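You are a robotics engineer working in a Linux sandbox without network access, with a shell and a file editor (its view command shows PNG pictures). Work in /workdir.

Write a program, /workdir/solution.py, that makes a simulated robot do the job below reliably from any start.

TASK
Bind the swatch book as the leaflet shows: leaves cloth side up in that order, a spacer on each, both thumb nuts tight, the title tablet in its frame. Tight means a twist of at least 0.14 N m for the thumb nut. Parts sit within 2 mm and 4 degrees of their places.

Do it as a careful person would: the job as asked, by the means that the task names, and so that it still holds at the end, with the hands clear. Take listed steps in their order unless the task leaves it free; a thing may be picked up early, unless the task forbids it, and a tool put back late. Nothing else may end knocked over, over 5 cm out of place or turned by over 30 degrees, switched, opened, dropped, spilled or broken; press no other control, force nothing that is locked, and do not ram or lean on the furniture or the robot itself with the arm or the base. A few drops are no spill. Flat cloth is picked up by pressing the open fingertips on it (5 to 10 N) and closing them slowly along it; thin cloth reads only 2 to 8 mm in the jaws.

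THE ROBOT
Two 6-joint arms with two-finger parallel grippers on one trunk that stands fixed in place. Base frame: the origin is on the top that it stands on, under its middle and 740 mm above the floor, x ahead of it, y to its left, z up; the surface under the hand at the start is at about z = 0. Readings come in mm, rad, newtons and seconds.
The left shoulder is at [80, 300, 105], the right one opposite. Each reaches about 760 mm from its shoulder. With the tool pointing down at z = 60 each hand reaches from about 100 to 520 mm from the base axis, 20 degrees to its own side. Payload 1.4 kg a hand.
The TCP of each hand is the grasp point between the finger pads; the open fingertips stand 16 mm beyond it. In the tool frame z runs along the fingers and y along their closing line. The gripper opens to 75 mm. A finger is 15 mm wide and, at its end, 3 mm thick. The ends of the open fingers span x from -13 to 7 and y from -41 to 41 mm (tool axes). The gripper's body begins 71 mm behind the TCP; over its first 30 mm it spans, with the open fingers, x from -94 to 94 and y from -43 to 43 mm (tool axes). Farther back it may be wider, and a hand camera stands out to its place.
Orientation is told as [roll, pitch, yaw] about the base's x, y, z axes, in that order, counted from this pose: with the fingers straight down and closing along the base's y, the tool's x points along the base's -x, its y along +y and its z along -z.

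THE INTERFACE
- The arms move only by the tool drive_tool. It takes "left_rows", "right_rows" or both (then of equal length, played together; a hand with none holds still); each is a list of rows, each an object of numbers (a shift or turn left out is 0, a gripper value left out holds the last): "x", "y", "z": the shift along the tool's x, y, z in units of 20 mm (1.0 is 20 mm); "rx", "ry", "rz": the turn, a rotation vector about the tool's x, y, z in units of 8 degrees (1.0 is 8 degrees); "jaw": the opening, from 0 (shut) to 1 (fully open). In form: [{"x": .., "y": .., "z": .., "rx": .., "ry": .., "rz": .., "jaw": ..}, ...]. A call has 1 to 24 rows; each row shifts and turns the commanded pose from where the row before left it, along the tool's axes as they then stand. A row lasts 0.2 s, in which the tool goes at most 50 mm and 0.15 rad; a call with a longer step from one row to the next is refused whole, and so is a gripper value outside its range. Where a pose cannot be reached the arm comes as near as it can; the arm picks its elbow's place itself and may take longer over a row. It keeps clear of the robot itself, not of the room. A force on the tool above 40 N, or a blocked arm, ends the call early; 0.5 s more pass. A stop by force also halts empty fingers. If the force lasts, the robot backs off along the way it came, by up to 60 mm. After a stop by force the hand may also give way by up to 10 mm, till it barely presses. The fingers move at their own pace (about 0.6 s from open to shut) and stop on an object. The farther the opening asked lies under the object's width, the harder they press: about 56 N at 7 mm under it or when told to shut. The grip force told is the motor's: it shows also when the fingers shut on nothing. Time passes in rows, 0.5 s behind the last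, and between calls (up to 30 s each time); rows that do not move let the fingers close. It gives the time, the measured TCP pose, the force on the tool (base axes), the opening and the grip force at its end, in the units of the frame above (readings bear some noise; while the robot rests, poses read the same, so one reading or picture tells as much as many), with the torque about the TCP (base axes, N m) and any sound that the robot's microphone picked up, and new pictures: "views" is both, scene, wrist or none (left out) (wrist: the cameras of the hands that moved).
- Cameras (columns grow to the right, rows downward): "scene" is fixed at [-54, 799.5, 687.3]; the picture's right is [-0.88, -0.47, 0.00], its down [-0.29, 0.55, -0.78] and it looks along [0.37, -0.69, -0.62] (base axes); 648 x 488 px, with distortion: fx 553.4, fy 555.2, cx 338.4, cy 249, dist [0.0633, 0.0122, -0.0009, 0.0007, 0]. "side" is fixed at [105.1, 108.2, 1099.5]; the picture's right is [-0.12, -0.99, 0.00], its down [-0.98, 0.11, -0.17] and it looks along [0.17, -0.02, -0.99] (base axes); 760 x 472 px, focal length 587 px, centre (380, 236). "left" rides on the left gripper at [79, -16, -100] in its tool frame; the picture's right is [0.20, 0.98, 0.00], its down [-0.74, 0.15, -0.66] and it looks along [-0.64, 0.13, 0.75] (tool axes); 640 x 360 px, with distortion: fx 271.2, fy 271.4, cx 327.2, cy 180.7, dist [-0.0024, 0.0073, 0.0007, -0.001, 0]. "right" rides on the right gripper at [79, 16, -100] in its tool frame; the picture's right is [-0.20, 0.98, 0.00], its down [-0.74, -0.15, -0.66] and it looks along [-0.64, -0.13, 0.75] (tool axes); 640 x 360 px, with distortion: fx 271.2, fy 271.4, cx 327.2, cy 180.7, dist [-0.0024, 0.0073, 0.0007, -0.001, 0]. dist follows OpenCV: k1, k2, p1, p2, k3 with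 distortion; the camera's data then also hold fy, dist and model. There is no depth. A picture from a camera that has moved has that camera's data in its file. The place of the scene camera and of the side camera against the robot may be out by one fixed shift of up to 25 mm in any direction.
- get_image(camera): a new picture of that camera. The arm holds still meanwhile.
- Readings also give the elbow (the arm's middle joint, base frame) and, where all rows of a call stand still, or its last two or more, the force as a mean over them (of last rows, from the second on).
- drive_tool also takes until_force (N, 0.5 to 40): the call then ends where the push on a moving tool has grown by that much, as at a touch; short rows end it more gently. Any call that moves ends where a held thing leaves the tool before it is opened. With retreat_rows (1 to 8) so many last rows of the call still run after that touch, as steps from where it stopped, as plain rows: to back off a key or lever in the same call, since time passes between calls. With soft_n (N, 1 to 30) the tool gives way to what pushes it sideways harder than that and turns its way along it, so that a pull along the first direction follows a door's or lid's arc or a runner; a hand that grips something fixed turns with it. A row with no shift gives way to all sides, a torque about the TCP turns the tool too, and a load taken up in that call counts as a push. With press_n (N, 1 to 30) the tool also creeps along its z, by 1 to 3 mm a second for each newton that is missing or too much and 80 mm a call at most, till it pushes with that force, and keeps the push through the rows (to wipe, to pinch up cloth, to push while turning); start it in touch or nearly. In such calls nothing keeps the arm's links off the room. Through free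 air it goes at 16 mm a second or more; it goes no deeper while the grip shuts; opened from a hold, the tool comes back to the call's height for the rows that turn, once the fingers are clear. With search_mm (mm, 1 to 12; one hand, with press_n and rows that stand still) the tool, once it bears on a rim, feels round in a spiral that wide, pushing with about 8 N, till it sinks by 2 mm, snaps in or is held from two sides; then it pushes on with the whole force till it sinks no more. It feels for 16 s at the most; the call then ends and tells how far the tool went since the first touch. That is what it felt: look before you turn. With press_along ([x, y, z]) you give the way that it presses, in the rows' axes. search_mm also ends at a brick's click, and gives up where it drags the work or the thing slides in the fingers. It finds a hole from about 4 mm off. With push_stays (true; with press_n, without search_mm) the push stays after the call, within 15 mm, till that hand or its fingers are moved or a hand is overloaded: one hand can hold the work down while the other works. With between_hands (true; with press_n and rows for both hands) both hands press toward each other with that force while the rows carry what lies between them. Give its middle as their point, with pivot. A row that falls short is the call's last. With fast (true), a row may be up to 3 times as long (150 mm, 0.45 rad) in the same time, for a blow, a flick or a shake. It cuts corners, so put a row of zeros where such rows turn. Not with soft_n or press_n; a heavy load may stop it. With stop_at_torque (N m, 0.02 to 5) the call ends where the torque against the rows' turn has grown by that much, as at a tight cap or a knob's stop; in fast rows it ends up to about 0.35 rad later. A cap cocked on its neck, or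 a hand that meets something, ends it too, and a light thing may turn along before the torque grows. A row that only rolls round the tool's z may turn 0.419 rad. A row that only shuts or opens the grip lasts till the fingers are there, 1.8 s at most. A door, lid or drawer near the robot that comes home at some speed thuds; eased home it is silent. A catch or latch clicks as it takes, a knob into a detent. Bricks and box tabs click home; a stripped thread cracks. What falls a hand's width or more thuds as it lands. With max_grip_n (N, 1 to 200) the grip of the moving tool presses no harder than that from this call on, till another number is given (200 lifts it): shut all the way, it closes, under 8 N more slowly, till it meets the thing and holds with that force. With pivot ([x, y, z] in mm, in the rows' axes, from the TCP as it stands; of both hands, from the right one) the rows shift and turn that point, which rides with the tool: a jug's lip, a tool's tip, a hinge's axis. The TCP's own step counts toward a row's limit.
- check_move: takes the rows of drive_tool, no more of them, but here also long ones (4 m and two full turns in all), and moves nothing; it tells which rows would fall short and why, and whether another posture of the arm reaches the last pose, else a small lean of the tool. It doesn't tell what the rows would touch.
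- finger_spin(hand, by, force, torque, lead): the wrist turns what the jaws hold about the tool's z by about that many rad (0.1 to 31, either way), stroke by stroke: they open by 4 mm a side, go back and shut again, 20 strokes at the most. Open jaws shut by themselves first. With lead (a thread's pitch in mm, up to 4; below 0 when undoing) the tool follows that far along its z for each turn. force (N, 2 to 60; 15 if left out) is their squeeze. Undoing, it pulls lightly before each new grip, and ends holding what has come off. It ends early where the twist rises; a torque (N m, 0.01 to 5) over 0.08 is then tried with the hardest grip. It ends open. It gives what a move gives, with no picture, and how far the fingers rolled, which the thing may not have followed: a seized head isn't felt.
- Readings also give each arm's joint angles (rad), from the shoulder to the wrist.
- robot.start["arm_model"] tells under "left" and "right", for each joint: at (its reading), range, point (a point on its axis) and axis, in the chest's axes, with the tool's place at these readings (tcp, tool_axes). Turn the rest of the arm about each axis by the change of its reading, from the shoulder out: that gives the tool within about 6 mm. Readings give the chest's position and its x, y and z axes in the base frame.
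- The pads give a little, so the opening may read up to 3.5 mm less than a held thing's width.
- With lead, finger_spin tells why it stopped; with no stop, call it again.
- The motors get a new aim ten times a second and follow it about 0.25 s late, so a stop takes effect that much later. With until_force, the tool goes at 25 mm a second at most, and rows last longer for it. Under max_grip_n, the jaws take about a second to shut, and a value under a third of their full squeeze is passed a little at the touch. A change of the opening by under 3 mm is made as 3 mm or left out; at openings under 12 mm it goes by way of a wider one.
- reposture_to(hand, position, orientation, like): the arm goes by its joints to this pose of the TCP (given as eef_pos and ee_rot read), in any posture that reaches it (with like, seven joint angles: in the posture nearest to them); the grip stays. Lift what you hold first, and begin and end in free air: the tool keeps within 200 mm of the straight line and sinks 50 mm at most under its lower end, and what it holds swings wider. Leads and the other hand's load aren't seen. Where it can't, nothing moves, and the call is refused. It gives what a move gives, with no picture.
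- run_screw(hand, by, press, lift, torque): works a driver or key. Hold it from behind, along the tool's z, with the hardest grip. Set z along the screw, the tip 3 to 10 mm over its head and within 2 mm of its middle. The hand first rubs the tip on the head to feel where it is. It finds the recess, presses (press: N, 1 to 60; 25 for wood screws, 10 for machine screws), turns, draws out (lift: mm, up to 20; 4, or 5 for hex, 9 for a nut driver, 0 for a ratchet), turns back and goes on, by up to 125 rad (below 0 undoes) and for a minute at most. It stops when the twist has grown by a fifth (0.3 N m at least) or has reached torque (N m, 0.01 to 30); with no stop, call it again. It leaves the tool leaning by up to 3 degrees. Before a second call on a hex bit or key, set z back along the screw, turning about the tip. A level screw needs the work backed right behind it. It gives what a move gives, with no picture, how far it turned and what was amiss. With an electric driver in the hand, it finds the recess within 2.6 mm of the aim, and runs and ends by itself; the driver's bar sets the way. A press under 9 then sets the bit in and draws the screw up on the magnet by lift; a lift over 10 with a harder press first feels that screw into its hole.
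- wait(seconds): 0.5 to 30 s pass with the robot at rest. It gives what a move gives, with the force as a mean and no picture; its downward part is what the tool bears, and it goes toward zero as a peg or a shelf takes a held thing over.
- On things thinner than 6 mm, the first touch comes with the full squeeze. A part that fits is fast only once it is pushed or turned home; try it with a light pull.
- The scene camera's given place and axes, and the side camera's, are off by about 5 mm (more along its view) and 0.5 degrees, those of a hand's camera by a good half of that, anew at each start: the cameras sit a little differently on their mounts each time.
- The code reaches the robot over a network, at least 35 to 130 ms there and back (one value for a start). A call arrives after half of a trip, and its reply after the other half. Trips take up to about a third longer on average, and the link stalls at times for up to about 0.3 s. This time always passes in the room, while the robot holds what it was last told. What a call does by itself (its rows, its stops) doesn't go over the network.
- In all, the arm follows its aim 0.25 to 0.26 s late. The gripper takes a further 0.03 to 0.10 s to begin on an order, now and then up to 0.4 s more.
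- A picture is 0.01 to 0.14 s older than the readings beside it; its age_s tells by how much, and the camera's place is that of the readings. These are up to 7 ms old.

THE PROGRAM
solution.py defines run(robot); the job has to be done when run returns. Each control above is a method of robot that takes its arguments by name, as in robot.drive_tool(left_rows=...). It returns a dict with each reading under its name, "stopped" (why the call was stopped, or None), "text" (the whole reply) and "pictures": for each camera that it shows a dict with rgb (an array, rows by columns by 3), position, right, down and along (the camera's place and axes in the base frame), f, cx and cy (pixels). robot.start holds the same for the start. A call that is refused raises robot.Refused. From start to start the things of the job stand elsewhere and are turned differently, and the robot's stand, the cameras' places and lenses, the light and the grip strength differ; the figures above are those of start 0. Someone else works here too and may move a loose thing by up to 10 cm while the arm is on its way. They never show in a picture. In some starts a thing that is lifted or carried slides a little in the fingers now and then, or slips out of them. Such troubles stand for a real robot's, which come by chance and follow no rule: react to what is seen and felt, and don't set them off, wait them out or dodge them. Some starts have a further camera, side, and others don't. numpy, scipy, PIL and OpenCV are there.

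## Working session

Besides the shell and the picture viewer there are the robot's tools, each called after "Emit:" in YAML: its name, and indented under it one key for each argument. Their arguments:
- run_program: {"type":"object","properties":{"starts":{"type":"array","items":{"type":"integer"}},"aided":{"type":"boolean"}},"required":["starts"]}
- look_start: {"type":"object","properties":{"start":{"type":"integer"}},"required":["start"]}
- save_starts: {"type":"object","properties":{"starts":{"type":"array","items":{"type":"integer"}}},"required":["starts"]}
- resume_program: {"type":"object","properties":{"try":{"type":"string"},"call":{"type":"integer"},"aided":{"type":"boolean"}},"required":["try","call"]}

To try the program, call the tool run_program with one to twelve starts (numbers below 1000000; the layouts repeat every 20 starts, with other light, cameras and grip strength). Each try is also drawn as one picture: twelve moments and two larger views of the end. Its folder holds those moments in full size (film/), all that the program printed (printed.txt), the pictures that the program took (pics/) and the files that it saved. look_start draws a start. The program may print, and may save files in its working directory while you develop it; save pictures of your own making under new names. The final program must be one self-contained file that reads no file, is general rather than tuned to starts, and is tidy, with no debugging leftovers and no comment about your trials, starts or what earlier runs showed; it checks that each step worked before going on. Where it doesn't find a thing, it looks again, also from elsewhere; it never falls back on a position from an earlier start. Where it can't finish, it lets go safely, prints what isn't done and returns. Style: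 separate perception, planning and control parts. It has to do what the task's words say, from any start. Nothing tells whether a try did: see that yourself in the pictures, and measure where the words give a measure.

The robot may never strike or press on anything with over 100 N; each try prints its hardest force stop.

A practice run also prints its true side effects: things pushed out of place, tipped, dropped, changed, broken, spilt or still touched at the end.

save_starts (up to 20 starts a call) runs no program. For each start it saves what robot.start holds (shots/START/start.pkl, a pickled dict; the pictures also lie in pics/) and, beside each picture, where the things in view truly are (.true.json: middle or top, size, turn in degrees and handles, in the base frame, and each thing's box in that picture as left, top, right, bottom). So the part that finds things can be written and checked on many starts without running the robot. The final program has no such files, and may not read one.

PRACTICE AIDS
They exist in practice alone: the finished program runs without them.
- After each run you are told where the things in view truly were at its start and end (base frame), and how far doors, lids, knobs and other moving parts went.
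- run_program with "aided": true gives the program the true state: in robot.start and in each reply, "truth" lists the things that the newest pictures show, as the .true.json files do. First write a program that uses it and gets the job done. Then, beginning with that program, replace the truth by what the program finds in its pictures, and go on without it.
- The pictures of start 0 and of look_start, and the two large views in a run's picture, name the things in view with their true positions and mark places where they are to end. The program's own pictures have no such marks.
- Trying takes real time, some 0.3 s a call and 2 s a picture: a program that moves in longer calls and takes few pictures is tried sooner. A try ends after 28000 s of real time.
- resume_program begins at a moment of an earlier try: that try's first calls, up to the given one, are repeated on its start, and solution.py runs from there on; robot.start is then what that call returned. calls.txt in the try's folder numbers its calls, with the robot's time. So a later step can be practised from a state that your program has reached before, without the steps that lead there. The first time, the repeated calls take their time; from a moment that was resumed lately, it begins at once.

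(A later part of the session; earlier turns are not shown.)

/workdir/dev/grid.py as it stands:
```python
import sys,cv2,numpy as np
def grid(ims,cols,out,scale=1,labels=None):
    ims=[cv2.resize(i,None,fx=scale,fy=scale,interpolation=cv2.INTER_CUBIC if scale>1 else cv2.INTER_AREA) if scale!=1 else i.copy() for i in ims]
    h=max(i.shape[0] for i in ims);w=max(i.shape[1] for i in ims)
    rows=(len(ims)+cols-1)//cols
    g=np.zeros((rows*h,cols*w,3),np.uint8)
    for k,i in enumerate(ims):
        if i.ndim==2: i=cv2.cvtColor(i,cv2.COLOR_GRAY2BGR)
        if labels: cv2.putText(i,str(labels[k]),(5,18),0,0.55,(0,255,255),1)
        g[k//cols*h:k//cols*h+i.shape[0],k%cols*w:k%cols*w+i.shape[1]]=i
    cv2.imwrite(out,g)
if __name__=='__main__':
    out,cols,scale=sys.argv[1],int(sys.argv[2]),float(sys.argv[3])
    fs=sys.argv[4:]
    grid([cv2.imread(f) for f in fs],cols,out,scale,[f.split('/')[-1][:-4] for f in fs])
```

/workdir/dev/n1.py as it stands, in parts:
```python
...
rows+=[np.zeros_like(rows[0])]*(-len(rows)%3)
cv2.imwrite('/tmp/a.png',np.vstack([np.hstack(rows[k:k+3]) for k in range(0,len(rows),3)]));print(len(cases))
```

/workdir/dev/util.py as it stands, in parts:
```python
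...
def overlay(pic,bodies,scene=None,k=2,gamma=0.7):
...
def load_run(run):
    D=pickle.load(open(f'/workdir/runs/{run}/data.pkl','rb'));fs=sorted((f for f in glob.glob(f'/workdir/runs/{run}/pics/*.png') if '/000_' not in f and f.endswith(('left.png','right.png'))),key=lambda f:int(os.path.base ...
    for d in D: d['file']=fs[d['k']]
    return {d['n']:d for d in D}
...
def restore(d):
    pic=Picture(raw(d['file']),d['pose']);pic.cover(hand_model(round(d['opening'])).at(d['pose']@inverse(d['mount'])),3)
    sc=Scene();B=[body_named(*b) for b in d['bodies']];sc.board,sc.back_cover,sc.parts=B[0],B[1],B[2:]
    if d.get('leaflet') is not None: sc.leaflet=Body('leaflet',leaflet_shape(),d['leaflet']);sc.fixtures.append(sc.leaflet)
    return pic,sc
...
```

```bash
cd /workdir && awk '/#### next nut/{p=1} p' runs/027_start23/log.txt | cut -c1-190 | head -150
```

```text
534 #### next nut t 825.3 cpu 170
534 == pick left nut t 825.3 [474.1 201.    6.    0.    0.    0. ] tool [ 474.1  201.    26.5 -180.     0.  -120. ]
  look 539 l [474. 200.  65.] innov [-0.2  0.  -0.1  0.3  0.  -0.1] n248 0.96 t0.3 F [3.6, -1.3, 0.5]
      measure nut 0.94 [474.8 200.4   6.    0.    0.    0. ] d [ 0.7 -0.6  0.   0.   0.   0. ] ERR [ 0.4 -0.7  0. ] yaw -0.8/-56.0 tilt 0.0/0
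  look 542 l [475. 201.  42.] innov [0.1 0.2 0.6 0.  0.  0. ] n253 0.94 t0.3 F [-0.6, -0.2, 0.1]
      measure nut 0.94 [474.8 199.8   6.    0.    0.    0. ] d [ 0.1 -0.6  0.   0.   0.   0. ] ERR [ 0.5 -1.3  0. ] yaw -0.8/-56.0 tilt 0.0/0
      jaws 546 21.0 34.0
  look 548 l [473. 200.  38.] innov [ 0.1  0.1  0.3  0.1 -0.   0.1] n135 1.00 t0.2 F [1.5, 0.4, -1.6]
      load 0.92 [472.3 199.8  19.    0.1   0.7   0. ] dgrip [ 0.7 -0.2  0.6  0.   0.  -0. ] slide 0.9 ERR [ 0.1 -2.3  0. ] yaw -0.8/-56.0 tilt 0.8/1
548 == screw left nut t 845.2 [337.8 129.2  42.3   0.    0.  -91.5] 
  look 551 l [338. 128.  91.] innov [-0.   0.1 -0.2  0.2 -0.5  0.3] n938 0.85 t1.4 F [1.4, -0.7, -0.3]
      load 0.98 [338.2 128.5  72.2   0.6   0.3 -90.7] dgrip [-0.3  0.1 -0.2  0.   0.   0. ] slide 0.4 ERR [-1.2  0.3  1.2] yaw -91.6/-147.0 tilt 0.6/1
  look 554 l [337. 129.  74.] innov [-0.3 -0.1  0.3  0.  -0.1 -0.2] n1013 0.78 t1.2 F [0.4, -0.1, -0.1]
      load 0.44 [336.5 128.6  54.3   0.1  -0.2 -91.9] dgrip [ 0.  0.  0. -0.  0. -0.] slide 0.0 ERR [-0.8  0.5  1.3] yaw -92.7/-148.0 tilt 0.2/0
      home_in 558 tries 4 [ 0.07 -0.04 -1.59  0.09  0.26  0.  ]
  look 560 l [338. 129.  68.] innov [-0.3  0.   0.2 -0.1 -0.  -0.1] n911 0.77 t1.0 F [2.1, -3.0, 2.6]
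      load 0.22 [337.3 129.   49.2  -0.2  -0.1 -91.6] dgrip [ 0.  0.  0. -0.  0. -0.] slide 0.0 ERR [-1.  -0.2  1.2] yaw -92.4/-148.0 tilt 0.2/0
      IS_IN 560 False [ 0.2 -0.4 -0.8 -0.2 -0.1 -0.1]
      IS_IN 561 False [ 0.2 -0.3 -0.8 -0.2 -0.1 -0.1]
      IS_IN 562 False [ 0.2 -0.3 -0.8 -0.2 -0.1 -0.1]
      IS_IN 563 False [ 0.2 -0.3 -0.8 -0.2 -0.1 -0.1]
      home_in 568 tries 4 [ 0.76 -0.56  1.33 -0.11 -0.21  0.  ]
  look 570 l [337. 129.  69.] innov [-0.2 -0.  -0.2 -0.1 -0.  -0. ] n929 0.78 t1.3 F [3.0, -3.1, 2.3]
      load 0.22 [337.2 129.3  49.5   0.4  -0.2 -91.5] dgrip [ 0.  0.  0. -0.  0.  0.] slide 0.0 ERR [-1.1  0.1  0.5] yaw -92.4/-147.0 tilt 0.5/2
      IS_IN 570 False [-0.  -0.5 -0.5  0.4 -0.2 -0.1]
      IS_IN 571 False [-0.3 -0.3 -0.1  0.6 -0.3 -0. ]
      IS_IN 572 False [-0.3 -0.3 -0.1  0.6 -0.3 -0. ]
      IS_IN 573 False [-0.  -0.5 -0.1  0.9 -0.5 -0. ]
      home_in 578 tries 4 [ 0.64  0.76  0.27  0.2   0.02 -0.03]
  look 580 l [340. 128.  70.] innov [ 0.   0.2  0.2 -0.  -0.1 -0.1] n990 0.78 t1.0 F [3.2, -3.0, 4.6]
      load 0.49 [339.7 128.6  50.8   0.4   0.  -91.6] dgrip [ 0.  0.  0.  0.  0. -0.] slide 0.0 ERR [-1.6  0.4  0.8] yaw -92.4/-147.0 tilt 0.4/2
      IS_IN 580 False [ 0.5  2.   0.8  0.4  0.  -0.1]
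      IS_IN 581 False [ 0.9  1.8  0.7  0.7 -0.2 -0.1]
      IS_IN 582 False [ 0.9  1.8  0.6  0.7 -0.2 -0.1]
      IS_IN 583 False [ 0.7  1.6  0.8  0.9 -0.3 -0.1]
      home_in 588 tries 4 [0.08 0.13 0.28 0.24 0.06 0.15]
  look 590 l [339. 128.  68.] innov [-0.3 -0.4  0.2 -0.1 -0.1 -0. ] n1008 0.82 t0.9 F [2.8, -2.8, 3.8]
      load 0.26 [338.7 128.2  49.3   0.3  -0.3 -91.3] dgrip [ 0.  0.  0.  0. -0.  0.] slide 0.0 ERR [-0.7 -1.   1.3] yaw -92.1/-135.0 tilt 0.4/0
      IS_IN 590 False [ 1.   0.9 -0.7  0.3 -0.3  0.2]
      IS_IN 591 False [ 0.3  1.4 -0.9  0.4 -0.3  0.2]
      IS_IN 592 False [ 0.3  1.2 -0.6  0.7 -0.7  0.3]
      IS_IN 593 False [ 0.1  1.1 -0.6  0.7 -0.7  0.3]
      home_in 598 tries 4 [-2.61  1.71 -0.15  0.31  0.75  0.01]
  look 600 l [336. 130.  70.] innov [ 0.1  0.1  0.1 -0.1 -0.   0.1] n1008 0.77 t1.2 F [1.7, -1.4, 1.5]
      load -0.03 [335.2 130.7  51.   -0.5   0.2 -91.4] dgrip [ 0.  0.  0.  0. -0.  0.] slide 0.0 ERR [-0.1 -0.5  1. ] yaw -92.2/-135.0 tilt 0.5/1
      IS_IN 600 False [-1.4 -2.6  1.1 -0.5  0.2  0.1]
      IS_IN 601 False [-0.5 -1.7  1.9 -0.5  0.2  0.1]
      IS_IN 602 False [ 0.9  0.1  2.2 -0.4  0.2  0.1]
      IS_IN 603 False [ 0.9  0.   2.2 -0.4  0.2  0.1]
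      home_in 608 tries 4 [-0.66  0.2  -0.16  0.21  0.07 -0.03]
  look 610 l [338. 130.  70.] innov [-0.1  0.5  0.2  0.  -0.  -0. ] n1027 0.78 t1.4 F [3.2, -1.5, 3.2]
      load 0.20 [337.4 130.5  50.8   0.4  -0.  -91.4] dgrip [-0.  0.  0.  0.  0.  0.] slide 0.0 ERR [-0.9 -0.7  0.8] yaw -92.3/-135.0 tilt 0.4/1
      IS_IN 610 False [-1.2 -0.4  0.8  0.4 -0.   0. ]
      IS_IN 611 False [-0.5 -0.6  0.6  0.7 -0.2 -0. ]
      IS_IN 612 False [-0.7 -0.9  0.9  0.7 -0.2 -0. ]
      IS_IN 613 False [-0.7 -0.9  0.9  0.7 -0.2 -0. ]
      home_in 618 tries 4 [ 0.24 -0.44  0.49 -0.28 -0.02  0.14]
  look 620 l [340. 127.  70.] innov [ 0.1  0.1 -0.1 -0.  -0.1 -0. ] n1081 0.77 t1.5 F [3.4, -1.0, 5.3]
      load 0.42 [340.1 127.1  50.6   0.4  -0.4 -91.5] dgrip [-0.  0.  0. -0.  0.  0.] slide 0.0 ERR [-0.3 -1.   0.6] yaw -92.3/-135.0 tilt 0.5/0
      IS_IN 620 False [ 2.   2.4  0.6  0.4 -0.4 -0. ]
      IS_IN 621 False [ 2.   2.2  1.   0.7 -0.6  0. ]
      IS_IN 622 False [ 2.   2.2  1.   0.7 -0.6  0. ]
      IS_IN 623 False [ 1.6  2.3  0.8  0.7 -0.6  0. ]
Trying again: the nut did not go on.
625 == put_down left nut t 935.1 [235.2   7.8   6.1  -0.5   0.3 179.4] 
  look 629 l [235.   7.  47.] innov [ 0.8  0.2 -0.1 -0.1  0.   0.1] n434 0.42 t0.9 F [-1.2, 2.5, 0.7]
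      load 0.89 [235.6   8.5  26.7   0.1   0.6 179.3] dgrip [ 1.5 -0.4  1.2  0.   0.  -0. ] slide 1.9 ERR [-0.5 -0.2  2.7] yaw 178.5/132.0 tilt 0.6/7
634 #### next nut t 947.4 cpu 184
  look 639 r [197. -17.  92.] innov [ 0.7  0.6 -0.9 -0.5  0.2 -0.2] n602 0.64 t0.6 F [-0.4, -2.1, -0.6]
  look 642 r [270. -20.  89.] innov [ 0.1 -1.4 -0.4 -0.1 -0.1  0. ] n547 0.56 t1.0 F [3.4, 4.8, 1.1]
  look 644 r [232. -35.  88.] innov [-1.1  1.  -0.7 -0.2 -0.2  0.4] n515 0.59 t0.8 F [1.0, 2.6, 0.9]
    FOUND nut [236.6   8.7   6.    0.    0.    0. ] ([(0.84), (0.82)], 3, (0.9), 0) ERR [-0.4 -0.1  0. ] yaw -0.8/132.0 tilt 0.0/0
  find_parts 3 t1.1 missing [] hints []
644 == pick left nut t 971.6 [236.6   8.7   6.    0.    0.    0. ] tool [236.6   8.7  26.5 180.    0.  180. ]
  look 649 l [237.   9.  67.] innov [ 0.2  1.2 -1.2  0.6 -0.3  0. ] n765 0.76 t0.8 F [-0.5, 0.9, 0.9]
      measure nut 0.94 [236.6   8.9   6.    0.    0.    0. ] d [-0.   0.2  0.   0.   0.   0. ] ERR [-0.4  0.1  0. ] yaw -0.8/132.0 tilt 0.0/0
  look 651 l [236.   8.  40.] innov [-0.5 -0.1  0.   0.1  0.  -0.2] n668 0.79 t0.6 F [0.2, -0.6, 1.9]
      measure nut 0.86 [237.    8.6   6.    0.    0.    0. ] d [ 0.4 -0.3  0.   0.   0.   0. ] ERR [ 0.  -0.1  0. ] yaw -0.8/132.0 tilt 0.0/0
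      jaws 653 20.6 34.4
  look 655 l [236.   9.  42.] innov [-0.3  0.2 -0.   0.1 -0.  -0.1] n577 0.81 t0.6 F [-0.2, -0.7, -1.8]
      load 0.93 [236.2   9.5  22.8   0.5   0.3  -0.1] dgrip [ 0. -0.  0. -0. -0. -0.] slide 0.0 ERR [ 0.3 -0.3 -0.2] yaw -0.9/132.0 tilt 0.6/0
655 == screw left nut t 991.0 [337.8 129.2  42.3   0.    0.  -31.3] 
  look 658 l [338. 127.  93.] innov [-0.  -0.3  0.7 -0.  -0.3  0.2] n878 0.51 t1.4 F [-5.6, 2.6, -1.8]
      load 0.85 [338.3 126.5  73.5   0.4  -0.6 -31. ] dgrip [ 0. -0.  0. -0. -0.  0.] slide 0.7 ERR [ 0.9 -0.7 -1.5] yaw -31.8/101.0 tilt 0.8/0
  look 661 l [336. 130.  72.] innov [-0.6  0.3 -0.1  0.1 -0.  -0.2] n1085 0.52 t1.4 F [0.4, -0.9, 0.8]
      load -0.20 [336.7 130.3  53.2   0.1   0.1 -31.6] dgrip [-0.  0.  0.  0. -0. -0.] slide 0.0 ERR [ 0.4 -0.9 -0.8] yaw -32.4/101.0 tilt 0.2/0
      home_in 665 tries 4 [-0.15  0.34  0.6  -0.2   0.24  0.1 ]
  look 667 l [335. 130.  71.] innov [-0.3  0.4  0.1  0.1 -0.1 -0.1] n950 0.60 t1.0 F [3.7, -1.7, 6.8]
      load 0.02 [334.8 130.2  51.7  -0.4   0.5 -31.3] dgrip [-0.  0.  0.  0.  0.  0.] slide 0.0 ERR [ 0.5 -1.  -1.3] yaw -32.1/101.0 tilt 0.6/1
      IS_IN 667 False [-3.  -0.7  1.8 -0.4  0.5 -0. ]
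      IS_IN 668 False [-2.6 -1.   1.6 -0.4  0.5  0. ]
      IS_IN 669 False [-2.4 -0.9  1.7 -0.4  0.9  0.1]
      IS_IN 670 False [-2.1 -0.5  1.6 -0.4  1.3  0.1]
      home_in 675 tries 4 [ 1.3  -0.42 -0.66 -0.35 -0.27  0.12]
  look 677 l [338. 130.  71.] innov [ 0.1  0.2  0.2 -0.1  0.1  0.1] n1009 0.61 t1.1 F [4.2, -2.5, 4.5]
      load -0.00 [338.5 129.1  51.7  -0.2  -0.8 -31.2] dgrip [ 0.  0.  0. -0. -0. -0.] slide 0.0 ERR [ 0.1 -1.  -1.3] yaw -32.0/101.0 tilt 0.8/1
      IS_IN 677 False [ 0.7  0.3  1.8 -0.2 -0.8  0.1]
      IS_IN 678 False [ 0.6 -0.1  1.7 -0.2 -1.2  0.1]
      IS_IN 679 False [ 0.6 -0.4  1.8 -0.1 -1.4  0. ]
      IS_IN 680 False [ 0.4 -0.   1.7 -0.1 -1.6  0. ]
      home_in 685 tries 4 [0.17 0.17 0.46 0.25 0.08 0.09]
  look 687 l [337. 130.  71.] innov [ 0.   0.4 -0.   0.  -0.  -0. ] n1054 0.57 t1.5 F [0.8, -0.9, 4.6]
      load -0.00 [336.8 130.5  51.6  -0.    0.2 -31.3] dgrip [ 0.  0.  0.  0. -0. -0.] slide 0.0 ERR [ 0.5 -0.7 -1.4] yaw -32.1/101.0 tilt 0.2/1
      IS_IN 687 False [-1.5  0.6  1.6 -0.   0.2 -0. ]
      IS_IN 688 False [-1.2  0.1  1.6 -0.1  0.3  0. ]
      IS_IN 689 False [-1.2 -0.4  1.4 -0.1  0.8 -0.1]
      IS_IN 690 False [-1.  -0.1  1.4 -0.1  1.3 -0. ]
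      home_in 695 tries 4 [ 0.06  0.36 -0.34  0.09  0.04  0.08]
  look 697 l [338. 130.  71.] innov [ 0.1 -0.1  0.2  0.1 -0.  -0.1] n978 0.60 t1.4 F [2.7, -2.6, 4.7]
      load -0.00 [338.3 129.9  51.6   0.   -0.  -31.3] dgrip [ 0.  0.  0.  0. -0. -0.] slide 0.0 ERR [-0.1 -1.3 -1.4] yaw -32.1/101.0 tilt 0.0/1
      IS_IN 697 False [ 0.1  0.8  1.6  0.  -0.  -0. ]
      IS_IN 698 False [-0.1  0.9  1.4 -0.  -0.   0.1]
      IS_IN 699 False [-0.1  0.9  1.4 -0.  -0.   0.1]
      IS_IN 700 False [-0.1  0.9  1.4 -0.  -0.   0.1]
      home_in 705 tries 4 [-0.11  0.93  0.1   0.19 -0.02  0.12]
  look 707 l [336. 130.  71.] innov [ 0.   0.4  0.1 -0.  -0.1 -0. ] n995 0.59 t1.4 F [5.3, -1.9, 7.3]
      load -0.00 [335.9 130.6  51.6   0.1   0.4 -31.2] dgrip [ 0.  0.  0.  0. -0. -0.] slide 0.0 ERR [-0.4 -0.6 -1.4] yaw -32.0/101.0 tilt 0.4/1
      IS_IN 707 False [-2.3  0.2  1.6  0.1  0.4  0.1]
      IS_IN 708 False [-2.  -0.6  1.6 -0.   0.4  0.1]
      IS_IN 709 False [-2.  -0.4  1.6  0.1  0.4  0.1]
      IS_IN 710 False [-1.9 -0.8  1.8  0.1  0.8  0.1]
      home_in 715 tries 4 [-0.48 -0.12 -0.51 -0.05 -0.08 -0.06]
  look 717 l [336. 130.  71.] innov [ 0.1  0.1 -0.1  0.  -0.1 -0.1] n942 0.63 t1.4 F [4.1, -2.5, 6.1]
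      load 0.00 [335.7 129.8  51.5   0.   -0.2 -31.4] dgrip [ 0.  0.  0. -0. -0. -0.] slide 0.0 ERR [ 0.4 -0.3 -1.5] yaw -32.2/101.0 tilt 0.2/1
      IS_IN 717 False [-2.  -0.6  1.5  0.  -0.2 -0.1]
      IS_IN 718 False [-2.  -0.4  1.6  0.  -0.2  0. ]
      IS_IN 719 False [-2.  -0.4  1.6  0.  -0.2  0. ]
      IS_IN 720 False [-2.1 -0.4  1.6  0.  -0.2  0. ]
      home_in 725 tries 4 [-0.18  0.19  0.32  0.05  0.32  0.04]
  look 727 l [337. 129.  71.] innov [-0.1 -0.2  0.1  0.  -0.1 -0.1] n942 0.59 t1.4 F [1.4, -1.6, 5.5]
      load 0.00 [336.7 128.9  51.6  -0.2   0.2 -31.4] dgrip [-0.  0.  0. -0. -0.  0.] slide 0.0 ERR [ 0.4 -0.2 -1.4] yaw -32.2/101.0 tilt 0.3/1
      IS_IN 727 False [-0.7 -0.8  1.6 -0.2  0.2 -0.1]
      IS_IN 728 False [-0.6 -0.5  1.6 -0.3  0.5 -0. ]
      IS_IN 729 False [-0.5 -0.5  1.5 -0.3  1.  -0.1]
      IS_IN 730 False [ 0.2 -0.6  1.8 -0.2  1.4 -0.1]
Trying again: the nut did not go on.
732 == put_down left nut t 1081.2 [ 235.1    7.7    6.     0.    -0.3 -120.6] 
  look 735 l [235.   7.  47.] innov [ 0.3  0.3 -2.2  0.5 -0.2  0.1] n395 0.49 t0.9 F [0.7, 0.3, 1.0]
      load 0.86 [ 234.8    6.6   22.5    0.5   -0.1 -120.9] dgrip [ 0.  -0.   5.1 -0.   0.   0. ] slide 2.9 ERR [-1.3 -1.1 -1.5] yaw -121.7/13.0 tilt 0.5/3
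739 #### next nut t 1091.8 cpu 204
  look 743 r [200. -15.  94.] innov [ 0.4 -0.3 -0.1 -0.3 -0.1 -0.1] n586 0.72 t0.5 F [2.9, 3.0, 0.6]
  look 746 r [268. -20.  89.] innov [-0.2  1.8 -0.3 -0.1 -0.1  0. ] n564 0.53 t0.9 F [2.4, 3.8, 1.4]
  look 748 r [232. -35.  88.] innov [-1.3  0.7 -0.6 -0.4 -0.2  0.3] n552 0.61 t0.7 F [-3.8, -4.8, -2.7]
    FOUND nut [235.1   8.4   6.    0.    0.    0. ] ([(0.85), (0.8)], 3, (0.93), 0) ERR [ 0.1 -0.3  0. ] yaw -0.8/13.0 tilt 0.0/0
  find_parts 3 t1.1 missing [] hints []
748 == pick left nut t 1114.4 [235.1   8.4   6.    0.    0.    0. ] tool [235.1   8.4  26.5 180.    0.  180. ]
  look 753 l [236.   8.  66.] innov [ 0.7  1.2 -1.2  0.5 -0.2  0.1] n756 0.77 t0.7 F [3.9, -4.2, 1.4]
      measure nut 0.94 [235.2   8.2   6.    0.    0.    0. ] d [ 0.1 -0.2  0.   0.   0.   0. ] ERR [ 0.2 -0.6  0. ] yaw -0.8/13.0 tilt 0.0/0
  look 756 l [233.   9.  38.] innov [-0.8  0.1  0.3 -0.   0.1 -0.4] n629 0.80 t0.7 F [0.0, -1.1, -0.1]
      measure nut 0.86 [235.5   8.2   6.    0.    0.    0. ] d [0.3 0.  0.  0.  0.  0. ] ERR [ 0.5 -0.6  0. ] yaw -0.8/13.0 tilt 0.0/0
```

View /workdir/runs/027_start23/film.png

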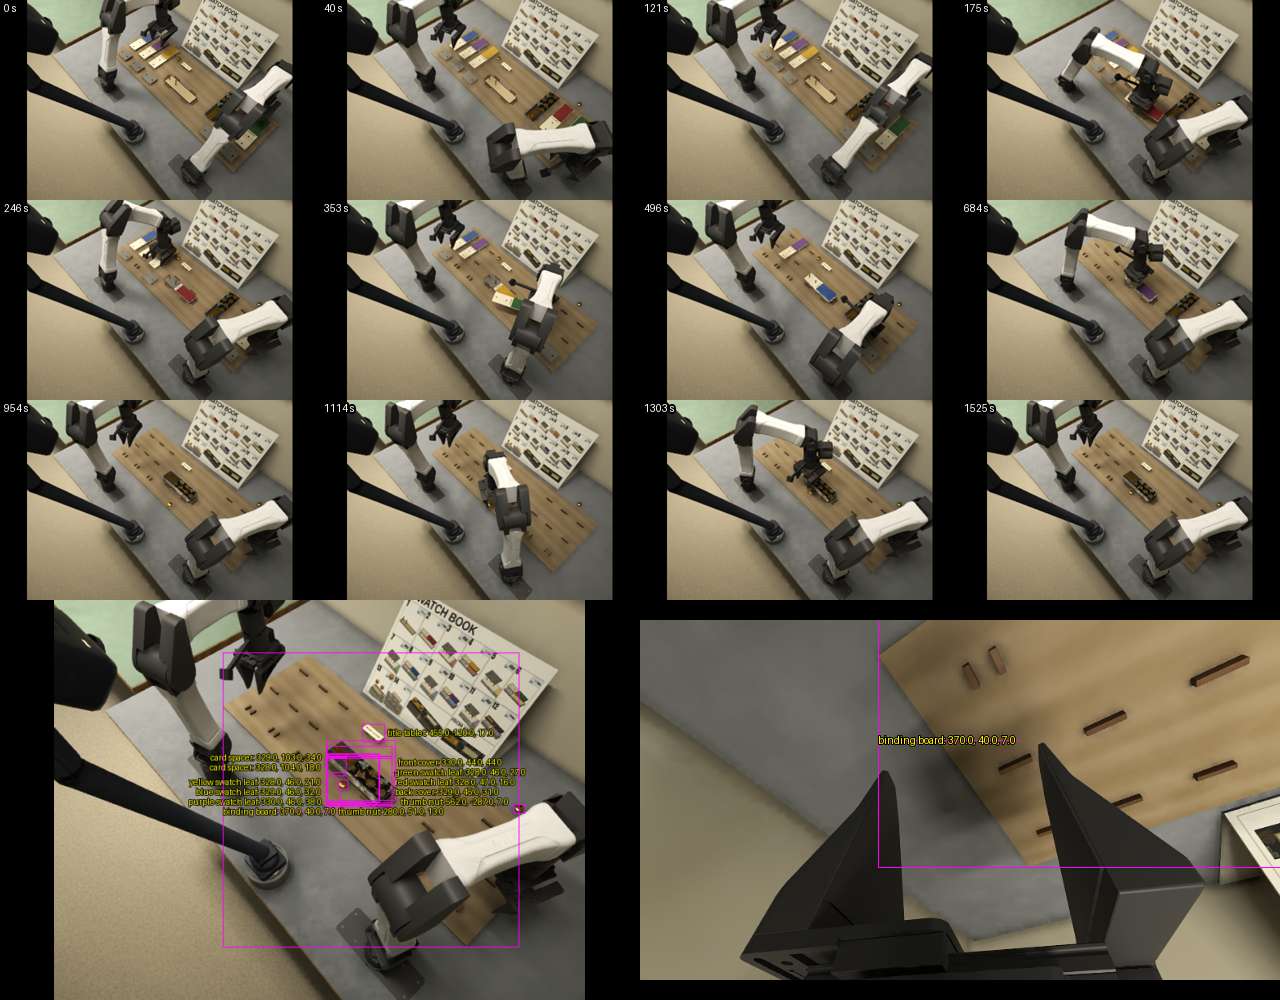

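```bash
cd /workdir && cat dev/util.py; cat > dev/v2.py <<'EOF'
from util import *
D=load_run(sys.argv[1]);ims=[]
for n in map(int,sys.argv[2:]):
    d=D[n];pic,sc=restore(d);im=overlay(pic,sc.bodies);cv2.putText(im,str(n),(2,14),0,.5,(0,0,255));ims.append(cv2.resize(im,(960,540)))
ims+=[np.zeros_like(ims[0])]*(-len(ims)%2)
cv2.imwrite('/tmp/a.png',np.vstack([np.hstack(ims[k:k+2]) for k in range(0,len(ims),2)]))
EOF
awk '/#### next nut/{p=1} p' runs/027_start23/log.txt | cut -c1-170 | sed -n '150,400p' | grep -v IS_IN | tail -90
```

```text
import sys; sys.path.insert(0,'/workdir/dev')
from sol import *
from grid import grid
import pickle, time
np.set_printoptions(precision=2,suppress=True,linewidth=200)
def read_pose(rd,s): return pose(Rotation.from_euler('xyz',rd[s+'_ee_rot']).as_matrix()@FINGERS_DOWN,rd[s+'_eef_pos'])
def data_pose(d):
    u,_,vt=np.linalg.svd(np.stack([d['right'],d['down'],d['along']],1));return pose(u@vt,d['position'])
def overlay(pic,bodies,scene=None,k=2,gamma=0.7):
    im=np.clip((pic.rgb[...,::-1]/255)**gamma*255,0,255).astype(np.uint8)
    im=cv2.resize(im,None,fx=k,fy=k,interpolation=cv2.INTER_CUBIC)
    cs,_=cv2.findContours(cv2.resize(pic.covered,None,fx=k,fy=k,interpolation=cv2.INTER_NEAREST),cv2.RETR_LIST,cv2.CHAIN_APPROX_NONE)
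    cv2.drawContours(im,cs,-1,(255,150,0),1)
    o=Outline([pic],bodies,scene or bodies)
    if len(o.points):
        off,f=o.matches(2.0)
        for p,a,b in zip(o.pixels,off,f):
            cv2.circle(im,tuple(np.round(((p+.5)*k-.5)*16).astype(int)),16 if k<3 else 24,(0,255,0) if b and abs(a)<1 else (0,255,255) if b else (0,0,255),-1,cv2.LINE_AA,4)
    return im
def scene_of(by):
    book=flat(330,by+57,0,-90*DEG)
    S=((1,1,.15),(.15,.15,.5))
    B=[Body('board',board_shape(),book),Body('back',back_cover_shape(),shifted(book,UP*6),((.4,.4,.05),(.05,.05,.2)))]
    for c,dy in dict(yellow=215,purple=305,blue=395,red=-305,green=-395).items(): B.append(Body(c,leaf_shape(c),flat(353,by+dy,14),S))
    B.append(Body('front',front_cover_shape(),flat(353,by-215,14),S))
    for dy in (160,270,380,-270,-380): B.append(Body('spacer',spacer_shape(),flat(255,by+dy,14,-90*DEG),S))
    B.append(Body('tablet',tablet_shape(),flat(455,by+80,14,-90*DEG),S))
    return B

import glob,json,os
def body_named(name,place,held=False):
    if name=='board': b=Body(name,board_shape(),place)
    elif name=='back cover': b=Body(name,back_cover_shape(),place,((0.3, 0.3, 0.05), (0.05, 0.05, 0.15)))
    elif name.endswith('leaf'): b=Part('leaf',name.split()[0])
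    else: b=Part(name)
    b.pose=place;b.held=held;b.found=True;return b
def load_run(run):
    D=pickle.load(open(f'/workdir/runs/{run}/data.pkl','rb'));fs=sorted((f for f in glob.glob(f'/workdir/runs/{run}/pics/*.png') if '/000_' not in f and f.endswith(('left.png','right.png'))),key=lambda f:int(os.path.basename(f).split('_')[0]))
    for d in D: d['file']=fs[d['k']]
    return {d['n']:d for d in D}
def raw(f):
    data=json.load(open(f[:-3]+'json'));data['rgb']=cv2.imread(f)[...,::-1];return data
def restore(d):
    pic=Picture(raw(d['file']),d['pose']);pic.cover(hand_model(round(d['opening'])).at(d['pose']@inverse(d['mount'])),3)
    sc=Scene();B=[body_named(*b) for b in d['bodies']];sc.board,sc.back_cover,sc.parts=B[0],B[1],B[2:]
    if d.get('leaflet') is not None: sc.leaflet=Body('leaflet',leaflet_shape(),d['leaflet']);sc.fixtures.append(sc.leaflet)
    return pic,sc
def pz(p): return np.r_[p[:3,3],Rotation.from_matrix(p[:3,:3]).as_euler('xyz',degrees=True)].round(1)
871 #### next nut t 1288.5 cpu 230
  look 874 l [290. 121.  89.] innov [-0.  -1.1 -0.   0.1 -0.3 -0.1] n695 0.66 t0.9 F [-1.5, 1.0, -0.7]
  look 876 l [328. 120.  92.] innov [-0.  -0.   0.3  0.  -0.1 -0. ] n757 0.77 t1.1 F [0.3, 0.4, -0.1]
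  look 879 l [266.  94.  89.] innov [-0.7  0.1  0.3  0.2 -0.3 -0.3] n1026 0.61 t1.3 F [-2.3, 1.8, -1.8]
    FOUND nut [289.2  57.5   6.    0.    0.    0. ] ([(0.82), (0.81)], 2, (0.93), 0) ERR [-0.1 -0.   0. ] yaw -0.8/-119.0 tilt 0.0/0
  find_parts 3 t1.0 missing [] hints []
879 == pick left nut t 1304.2 [289.2  57.5   6.    0.    0.    0. ] tool [289.2  57.5  26.5 180.    0.   30. ]
  look 884 l [289.  57.  67.] innov [-0.4  0.2 -1.2  0.2 -0.   0.2] n653 0.69 t1.3 F [-0.1, 0.4, 0.5]
      measure nut 0.76 [290.   56.5   6.    0.    0.    0. ] d [ 0.8 -1.   0.   0.   0.   0. ] ERR [ 0.7 -1.   0. ] yaw -0.8/-119.0 tilt 0.0/0
  look 887 l [289.  57.  40.] innov [ 0.3 -0.4  0.3 -0.   0.1 -0.2] n680 0.59 t1.5 F [-0.8, 0.8, 0.0]
      measure nut 0.32 [290.   56.5   6.    0.    0.    0. ] d [0. 0. 0. 0. 0. 0.] ERR [ 0.7 -1.   0. ] yaw -0.8/-119.0 tilt 0.0/0
      measure nut 0.32 [290.   56.5   6.    0.    0.    0. ] d [0. 0. 0. 0. 0. 0.] ERR [ 0.7 -1.   0. ] yaw -0.8/-119.0 tilt 0.0/0
Trying again: the nut is not where it was.
888 #### next nut t 1324.0 cpu 238
  look 891 l [279.  92.  90.] innov [-0.1 -0.7 -0.5  0.2 -0.3 -0.1] n977 0.75 t0.9 F [0.1, -0.5, 0.3]
  look 893 l [315.  90.  90.] innov [ 0.4  0.   0.3 -0.1 -0.1  0.1] n759 0.62 t1.2 F [-2.4, 2.7, -1.4]
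  look 896 l [250.  68.  89.] innov [-1.3 -0.3 -0.2  0.4 -0.3 -0.2] n801 0.61 t1.1 F [-5.6, 3.9, -2.5]
    FOUND nut [289.4  57.1   6.    0.    0.    0. ] ([(1.0), (0.98)], 3, (0.94), 0) ERR [ 0.1 -0.4  0. ] yaw -0.8/-119.0 tilt 0.0/0
  find_parts 3 t1.2 missing [] hints []
896 == pick left nut t 1343.3 [289.4  57.1   6.    0.    0.    0. ] tool [289.4  57.1  26.5 180.    0.   30. ]
  look 901 l [289.  57.  67.] innov [-0.2  0.1 -1.   0.1 -0.1  0.1] n650 0.70 t1.4 F [-1.7, 2.6, -0.7]
      measure nut 0.76 [289.9  56.6   6.    0.    0.    0. ] d [ 0.5 -0.5  0.   0.   0.   0. ] ERR [ 0.6 -0.9  0. ] yaw -0.8/-119.0 tilt 0.0/0
  look 903 l [290.  55.  41.] innov [ 0.3 -0.4  0.2  0.   0.1 -0.2] n676 0.60 t1.5 F [-0.8, -1.1, 0.8]
      measure nut 0.25 [289.9  56.6   6.    0.    0.    0. ] d [0. 0. 0. 0. 0. 0.] ERR [ 0.6 -0.9  0. ] yaw -0.8/-119.0 tilt 0.0/0
      measure nut 0.25 [289.9  56.6   6.    0.    0.    0. ] d [0. 0. 0. 0. 0. 0.] ERR [ 0.6 -0.9  0. ] yaw -0.8/-119.0 tilt 0.0/0
Trying again: the nut is not where it was.
904 #### next nut t 1362.2 cpu 246
  look 908 l [276.  92.  91.] innov [-0.2 -0.6 -0.4  0.1 -0.3 -0.1] n958 0.75 t0.9 F [-1.8, 1.2, 0.0]
  look 910 l [316.  91.  90.] innov [-0.1 -0.8  0.7 -0.1 -0.1 -0.2] n763 0.72 t1.2 F [-2.2, 0.4, 0.1]
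  look 913 l [251.  68.  89.] innov [-1.1 -0.7 -0.2  0.3 -0.3 -0.2] n805 0.62 t1.1 F [0.2, -1.9, 2.0]
    FOUND nut [289.5  56.9   6.    0.    0.    0. ] ([(1.0), (0.97)], 3, (0.94), 0) ERR [ 0.2 -0.6  0. ] yaw -0.8/-119.0 tilt 0.0/0
  find_parts 3 t1.2 missing [] hints []
913 == pick left nut t 1382.3 [289.5  56.9   6.    0.    0.    0. ] tool [289.5  56.9  26.5 180.    0.   30. ]
  look 918 l [289.  55.  67.] innov [-0.5 -0.4 -1.1  0.2 -0.1  0. ] n650 0.73 t1.3 F [1.5, -1.0, -0.4]
      measure nut 0.87 [289.4  56.5   6.    0.    0.    0. ] d [-0.1 -0.4  0.   0.   0.   0. ] ERR [ 0.1 -1.   0. ] yaw -0.8/-119.0 tilt 0.0/0
  look 921 l [289.  56.  40.] innov [ 0.1 -0.3 -0.1 -0.   0.2 -0.1] n705 0.59 t1.6 F [-1.4, -0.9, 0.9]
      measure nut 0.29 [289.4  56.5   6.    0.    0.    0. ] d [0. 0. 0. 0. 0. 0.] ERR [ 0.1 -1.   0. ] yaw -0.8/-119.0 tilt 0.0/0
      measure nut 0.29 [289.4  56.5   6.    0.    0.    0. ] d [0. 0. 0. 0. 0. 0.] ERR [ 0.1 -1.   0. ] yaw -0.8/-119.0 tilt 0.0/0
Trying again: the nut is not where it was.
922 #### next nut t 1402.4 cpu 254
  look 926 l [278.  95.  92.] innov [ 0.  -0.5 -0.6  0.1 -0.3  0. ] n923 0.68 t1.0 F [-1.4, 1.1, -1.0]
  look 928 l [316.  90.  91.] innov [ 0.2  0.   0.3 -0.  -0.1 -0.1] n703 0.73 t1.3 F [0.4, -1.1, 0.0]
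  look 931 l [250.  67.  88.] innov [-0.2  0.  -0.2  0.3 -0.3  0. ] n805 0.64 t1.1 F [-3.7, 4.5, -1.4]
    FOUND nut [289.4  57.1   6.    0.    0.    0. ] ([(1.0), (1.0)], 3, (0.94), 0) ERR [ 0.  -0.4  0. ] yaw -0.8/-119.0 tilt 0.0/0
  find_parts 3 t1.2 missing [] hints []
931 == pick left nut t 1423.0 [289.4  57.1   6.    0.    0.    0. ] tool [289.4  57.1  26.5 180.    0.   30. ]
  look 936 l [289.  57.  69.] innov [ 0.3 -0.2 -0.8  0.1  0.2  0.2] n652 0.71 t1.4 F [0.4, 0.4, 0.4]
      measure nut 0.87 [289.7  56.4   6.    0.    0.    0. ] d [ 0.4 -0.8  0.   0.   0.   0. ] ERR [ 0.4 -1.1  0. ] yaw -0.8/-119.0 tilt 0.0/0
  look 938 l [290.  55.  40.] innov [-0.1 -0.6  0.  -0.  -0.  -0.2] n637 0.56 t1.5 F [-0.4, 0.2, 1.0]
      measure nut 0.28 [289.7  56.4   6.    0.    0.    0. ] d [0. 0. 0. 0. 0. 0.] ERR [ 0.4 -1.1  0. ] yaw -0.8/-119.0 tilt 0.0/0
      measure nut 0.28 [289.7  56.4   6.    0.    0.    0. ] d [0. 0. 0. 0. 0. 0.] ERR [ 0.4 -1.1  0. ] yaw -0.8/-119.0 tilt 0.0/0
Trying again: the nut is not where it was.
939 #### next nut t 1442.3 cpu 262
  look 943 l [278.  93.  93.] innov [-0.3 -0.6 -0.5  0.1 -0.3 -0. ] n896 0.73 t1.0 F [-0.7, 0.8, 1.3]
  look 945 l [315.  89.  90.] innov [ 0.1 -0.1  0.  -0.1 -0.2  0. ] n792 0.66 t1.2 F [-2.4, 2.5, -0.5]
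  look 948 l [250.  68.  89.] innov [ 0.   0.3  0.1  0.2 -0.3 -0. ] n875 0.65 t1.0 F [-3.0, 3.6, -1.9]
    FOUND nut [289.1  57.1   6.    0.    0.    0. ] ([(1.0), (0.98)], 3, (0.91), 0) ERR [-0.2 -0.4  0. ] yaw -0.8/-119.0 tilt 0.0/0
  find_parts 3 t0.8 missing [] hints []
948 == pick left nut t 1462.4 [289.1  57.1   6.    0.    0.    0. ] tool [289.1  57.1  26.5 180.    0.   30. ]
  look 953 l [290.  57.  67.] innov [-0.3 -0.1 -0.8  0.1 -0.1  0.2] n652 0.71 t1.4 F [-0.6, -0.4, 0.2]
      measure nut 0.85 [289.6  56.5   6.    0.    0.    0. ] d [ 0.4 -0.6  0.   0.   0.   0. ] ERR [ 0.2 -1.   0. ] yaw -0.8/-119.0 tilt 0.0/0
  look 955 l [290.  57.  41.] innov [ 0.4 -0.3  0.2 -0.   0.2 -0.1] n700 0.60 t1.5 F [0.2, -0.2, 0.3]
      measure nut 0.33 [289.6  56.5   6.    0.    0.    0. ] d [0. 0. 0. 0. 0. 0.] ERR [ 0.2 -1.   0. ] yaw -0.8/-119.0 tilt 0.0/0
      measure nut 0.33 [289.6  56.5   6.    0.    0.    0. ] d [0. 0. 0. 0. 0. 0.] ERR [ 0.2 -1.   0. ] yaw -0.8/-119.0 tilt 0.0/0
Trying again: the nut is not where it was.
956 #### next nut t 1480.7 cpu 269
  look 960 l [278.  93.  91.] innov [-0.  -0.5 -0.4  0.1 -0.2 -0. ] n911 0.72 t1.2 F [-0.7, 0.2, 0.1]
  look 962 l [314.  88.  90.] innov [-0.3 -0.3  0.4 -0.  -0.2 -0. ] n704 0.68 t0.8 F [-4.7, 4.2, -1.6]
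  look 965 l [251.  68.  88.] innov [-0.8 -0.4 -0.3  0.2 -0.3 -0.2] n794 0.64 t0.7 F [0.8, -1.2, -0.2]
    FOUND nut [289.4  57.1   6.    0.    0.    0. ] ([(1.0), (1.0)], 3, (0.94), 0) ERR [ 0.  -0.4  0. ] yaw -0.8/-119.0 tilt 0.0/0
  find_parts 3 t0.7 missing [] hints []
965 == pick left nut t 1500.9 [289.4  57.1   6.    0.    0.    0. ] tool [289.4  57.1  26.5 180.    0.   30. ]
  look 970 l [289.  56.  66.] innov [-0.5 -0.  -1.1  0.1 -0.   0.2] n654 0.70 t0.9 F [0.2, 0.6, 0.3]
      measure nut 0.82 [289.6  56.6   6.    0.    0.    0. ] d [ 0.3 -0.6  0.   0.   0.   0. ] ERR [ 0.3 -0.9  0. ] yaw -0.8/-119.0 tilt 0.0/0
  look 972 l [289.  56.  40.] innov [ 0.4 -0.5 -0.  -0.   0.1 -0.1] n706 0.60 t1.1 F [0.2, -0.1, 1.2]
      measure nut 0.28 [289.6  56.6   6.    0.    0.    0. ] d [0. 0. 0. 0. 0. 0.] ERR [ 0.3 -0.9  0. ] yaw -0.8/-119.0 tilt 0.0/0
      measure nut 0.28 [289.6  56.6   6.    0.    0.    0. ] d [0. 0. 0. 0. 0. 0.] ERR [ 0.3 -0.9  0. ] yaw -0.8/-119.0 tilt 0.0/0
Trying again: the nut is not where it was.
Not done: the nut could not be fitted. Still to be fitted: tablet, nut, nut.
Traceback (most recent call last):
  File "solution.py", line 1865, in work
    self.bind()
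    ~~~~~~~~~^^
  File "solution.py", line 1880, in bind
    self.mount("nut", self.scene.back_cover, flat(post, 0, height), self.handling.screw)
    ~~~~~~~~~~^^^^^^^^^^^^^^^^^^^^^^^^^^^^^^^^^^^^^^^^^^^^^^^^^^^^^^^^^^^^^^^^^^^^^^^^^^
  File "solution.py", line 1967, in mount
    raise Trouble(f"the {name} could not be fitted")
sol.Trouble: the nut could not be fitted
END 976 t 1525.2 cpu 275
```

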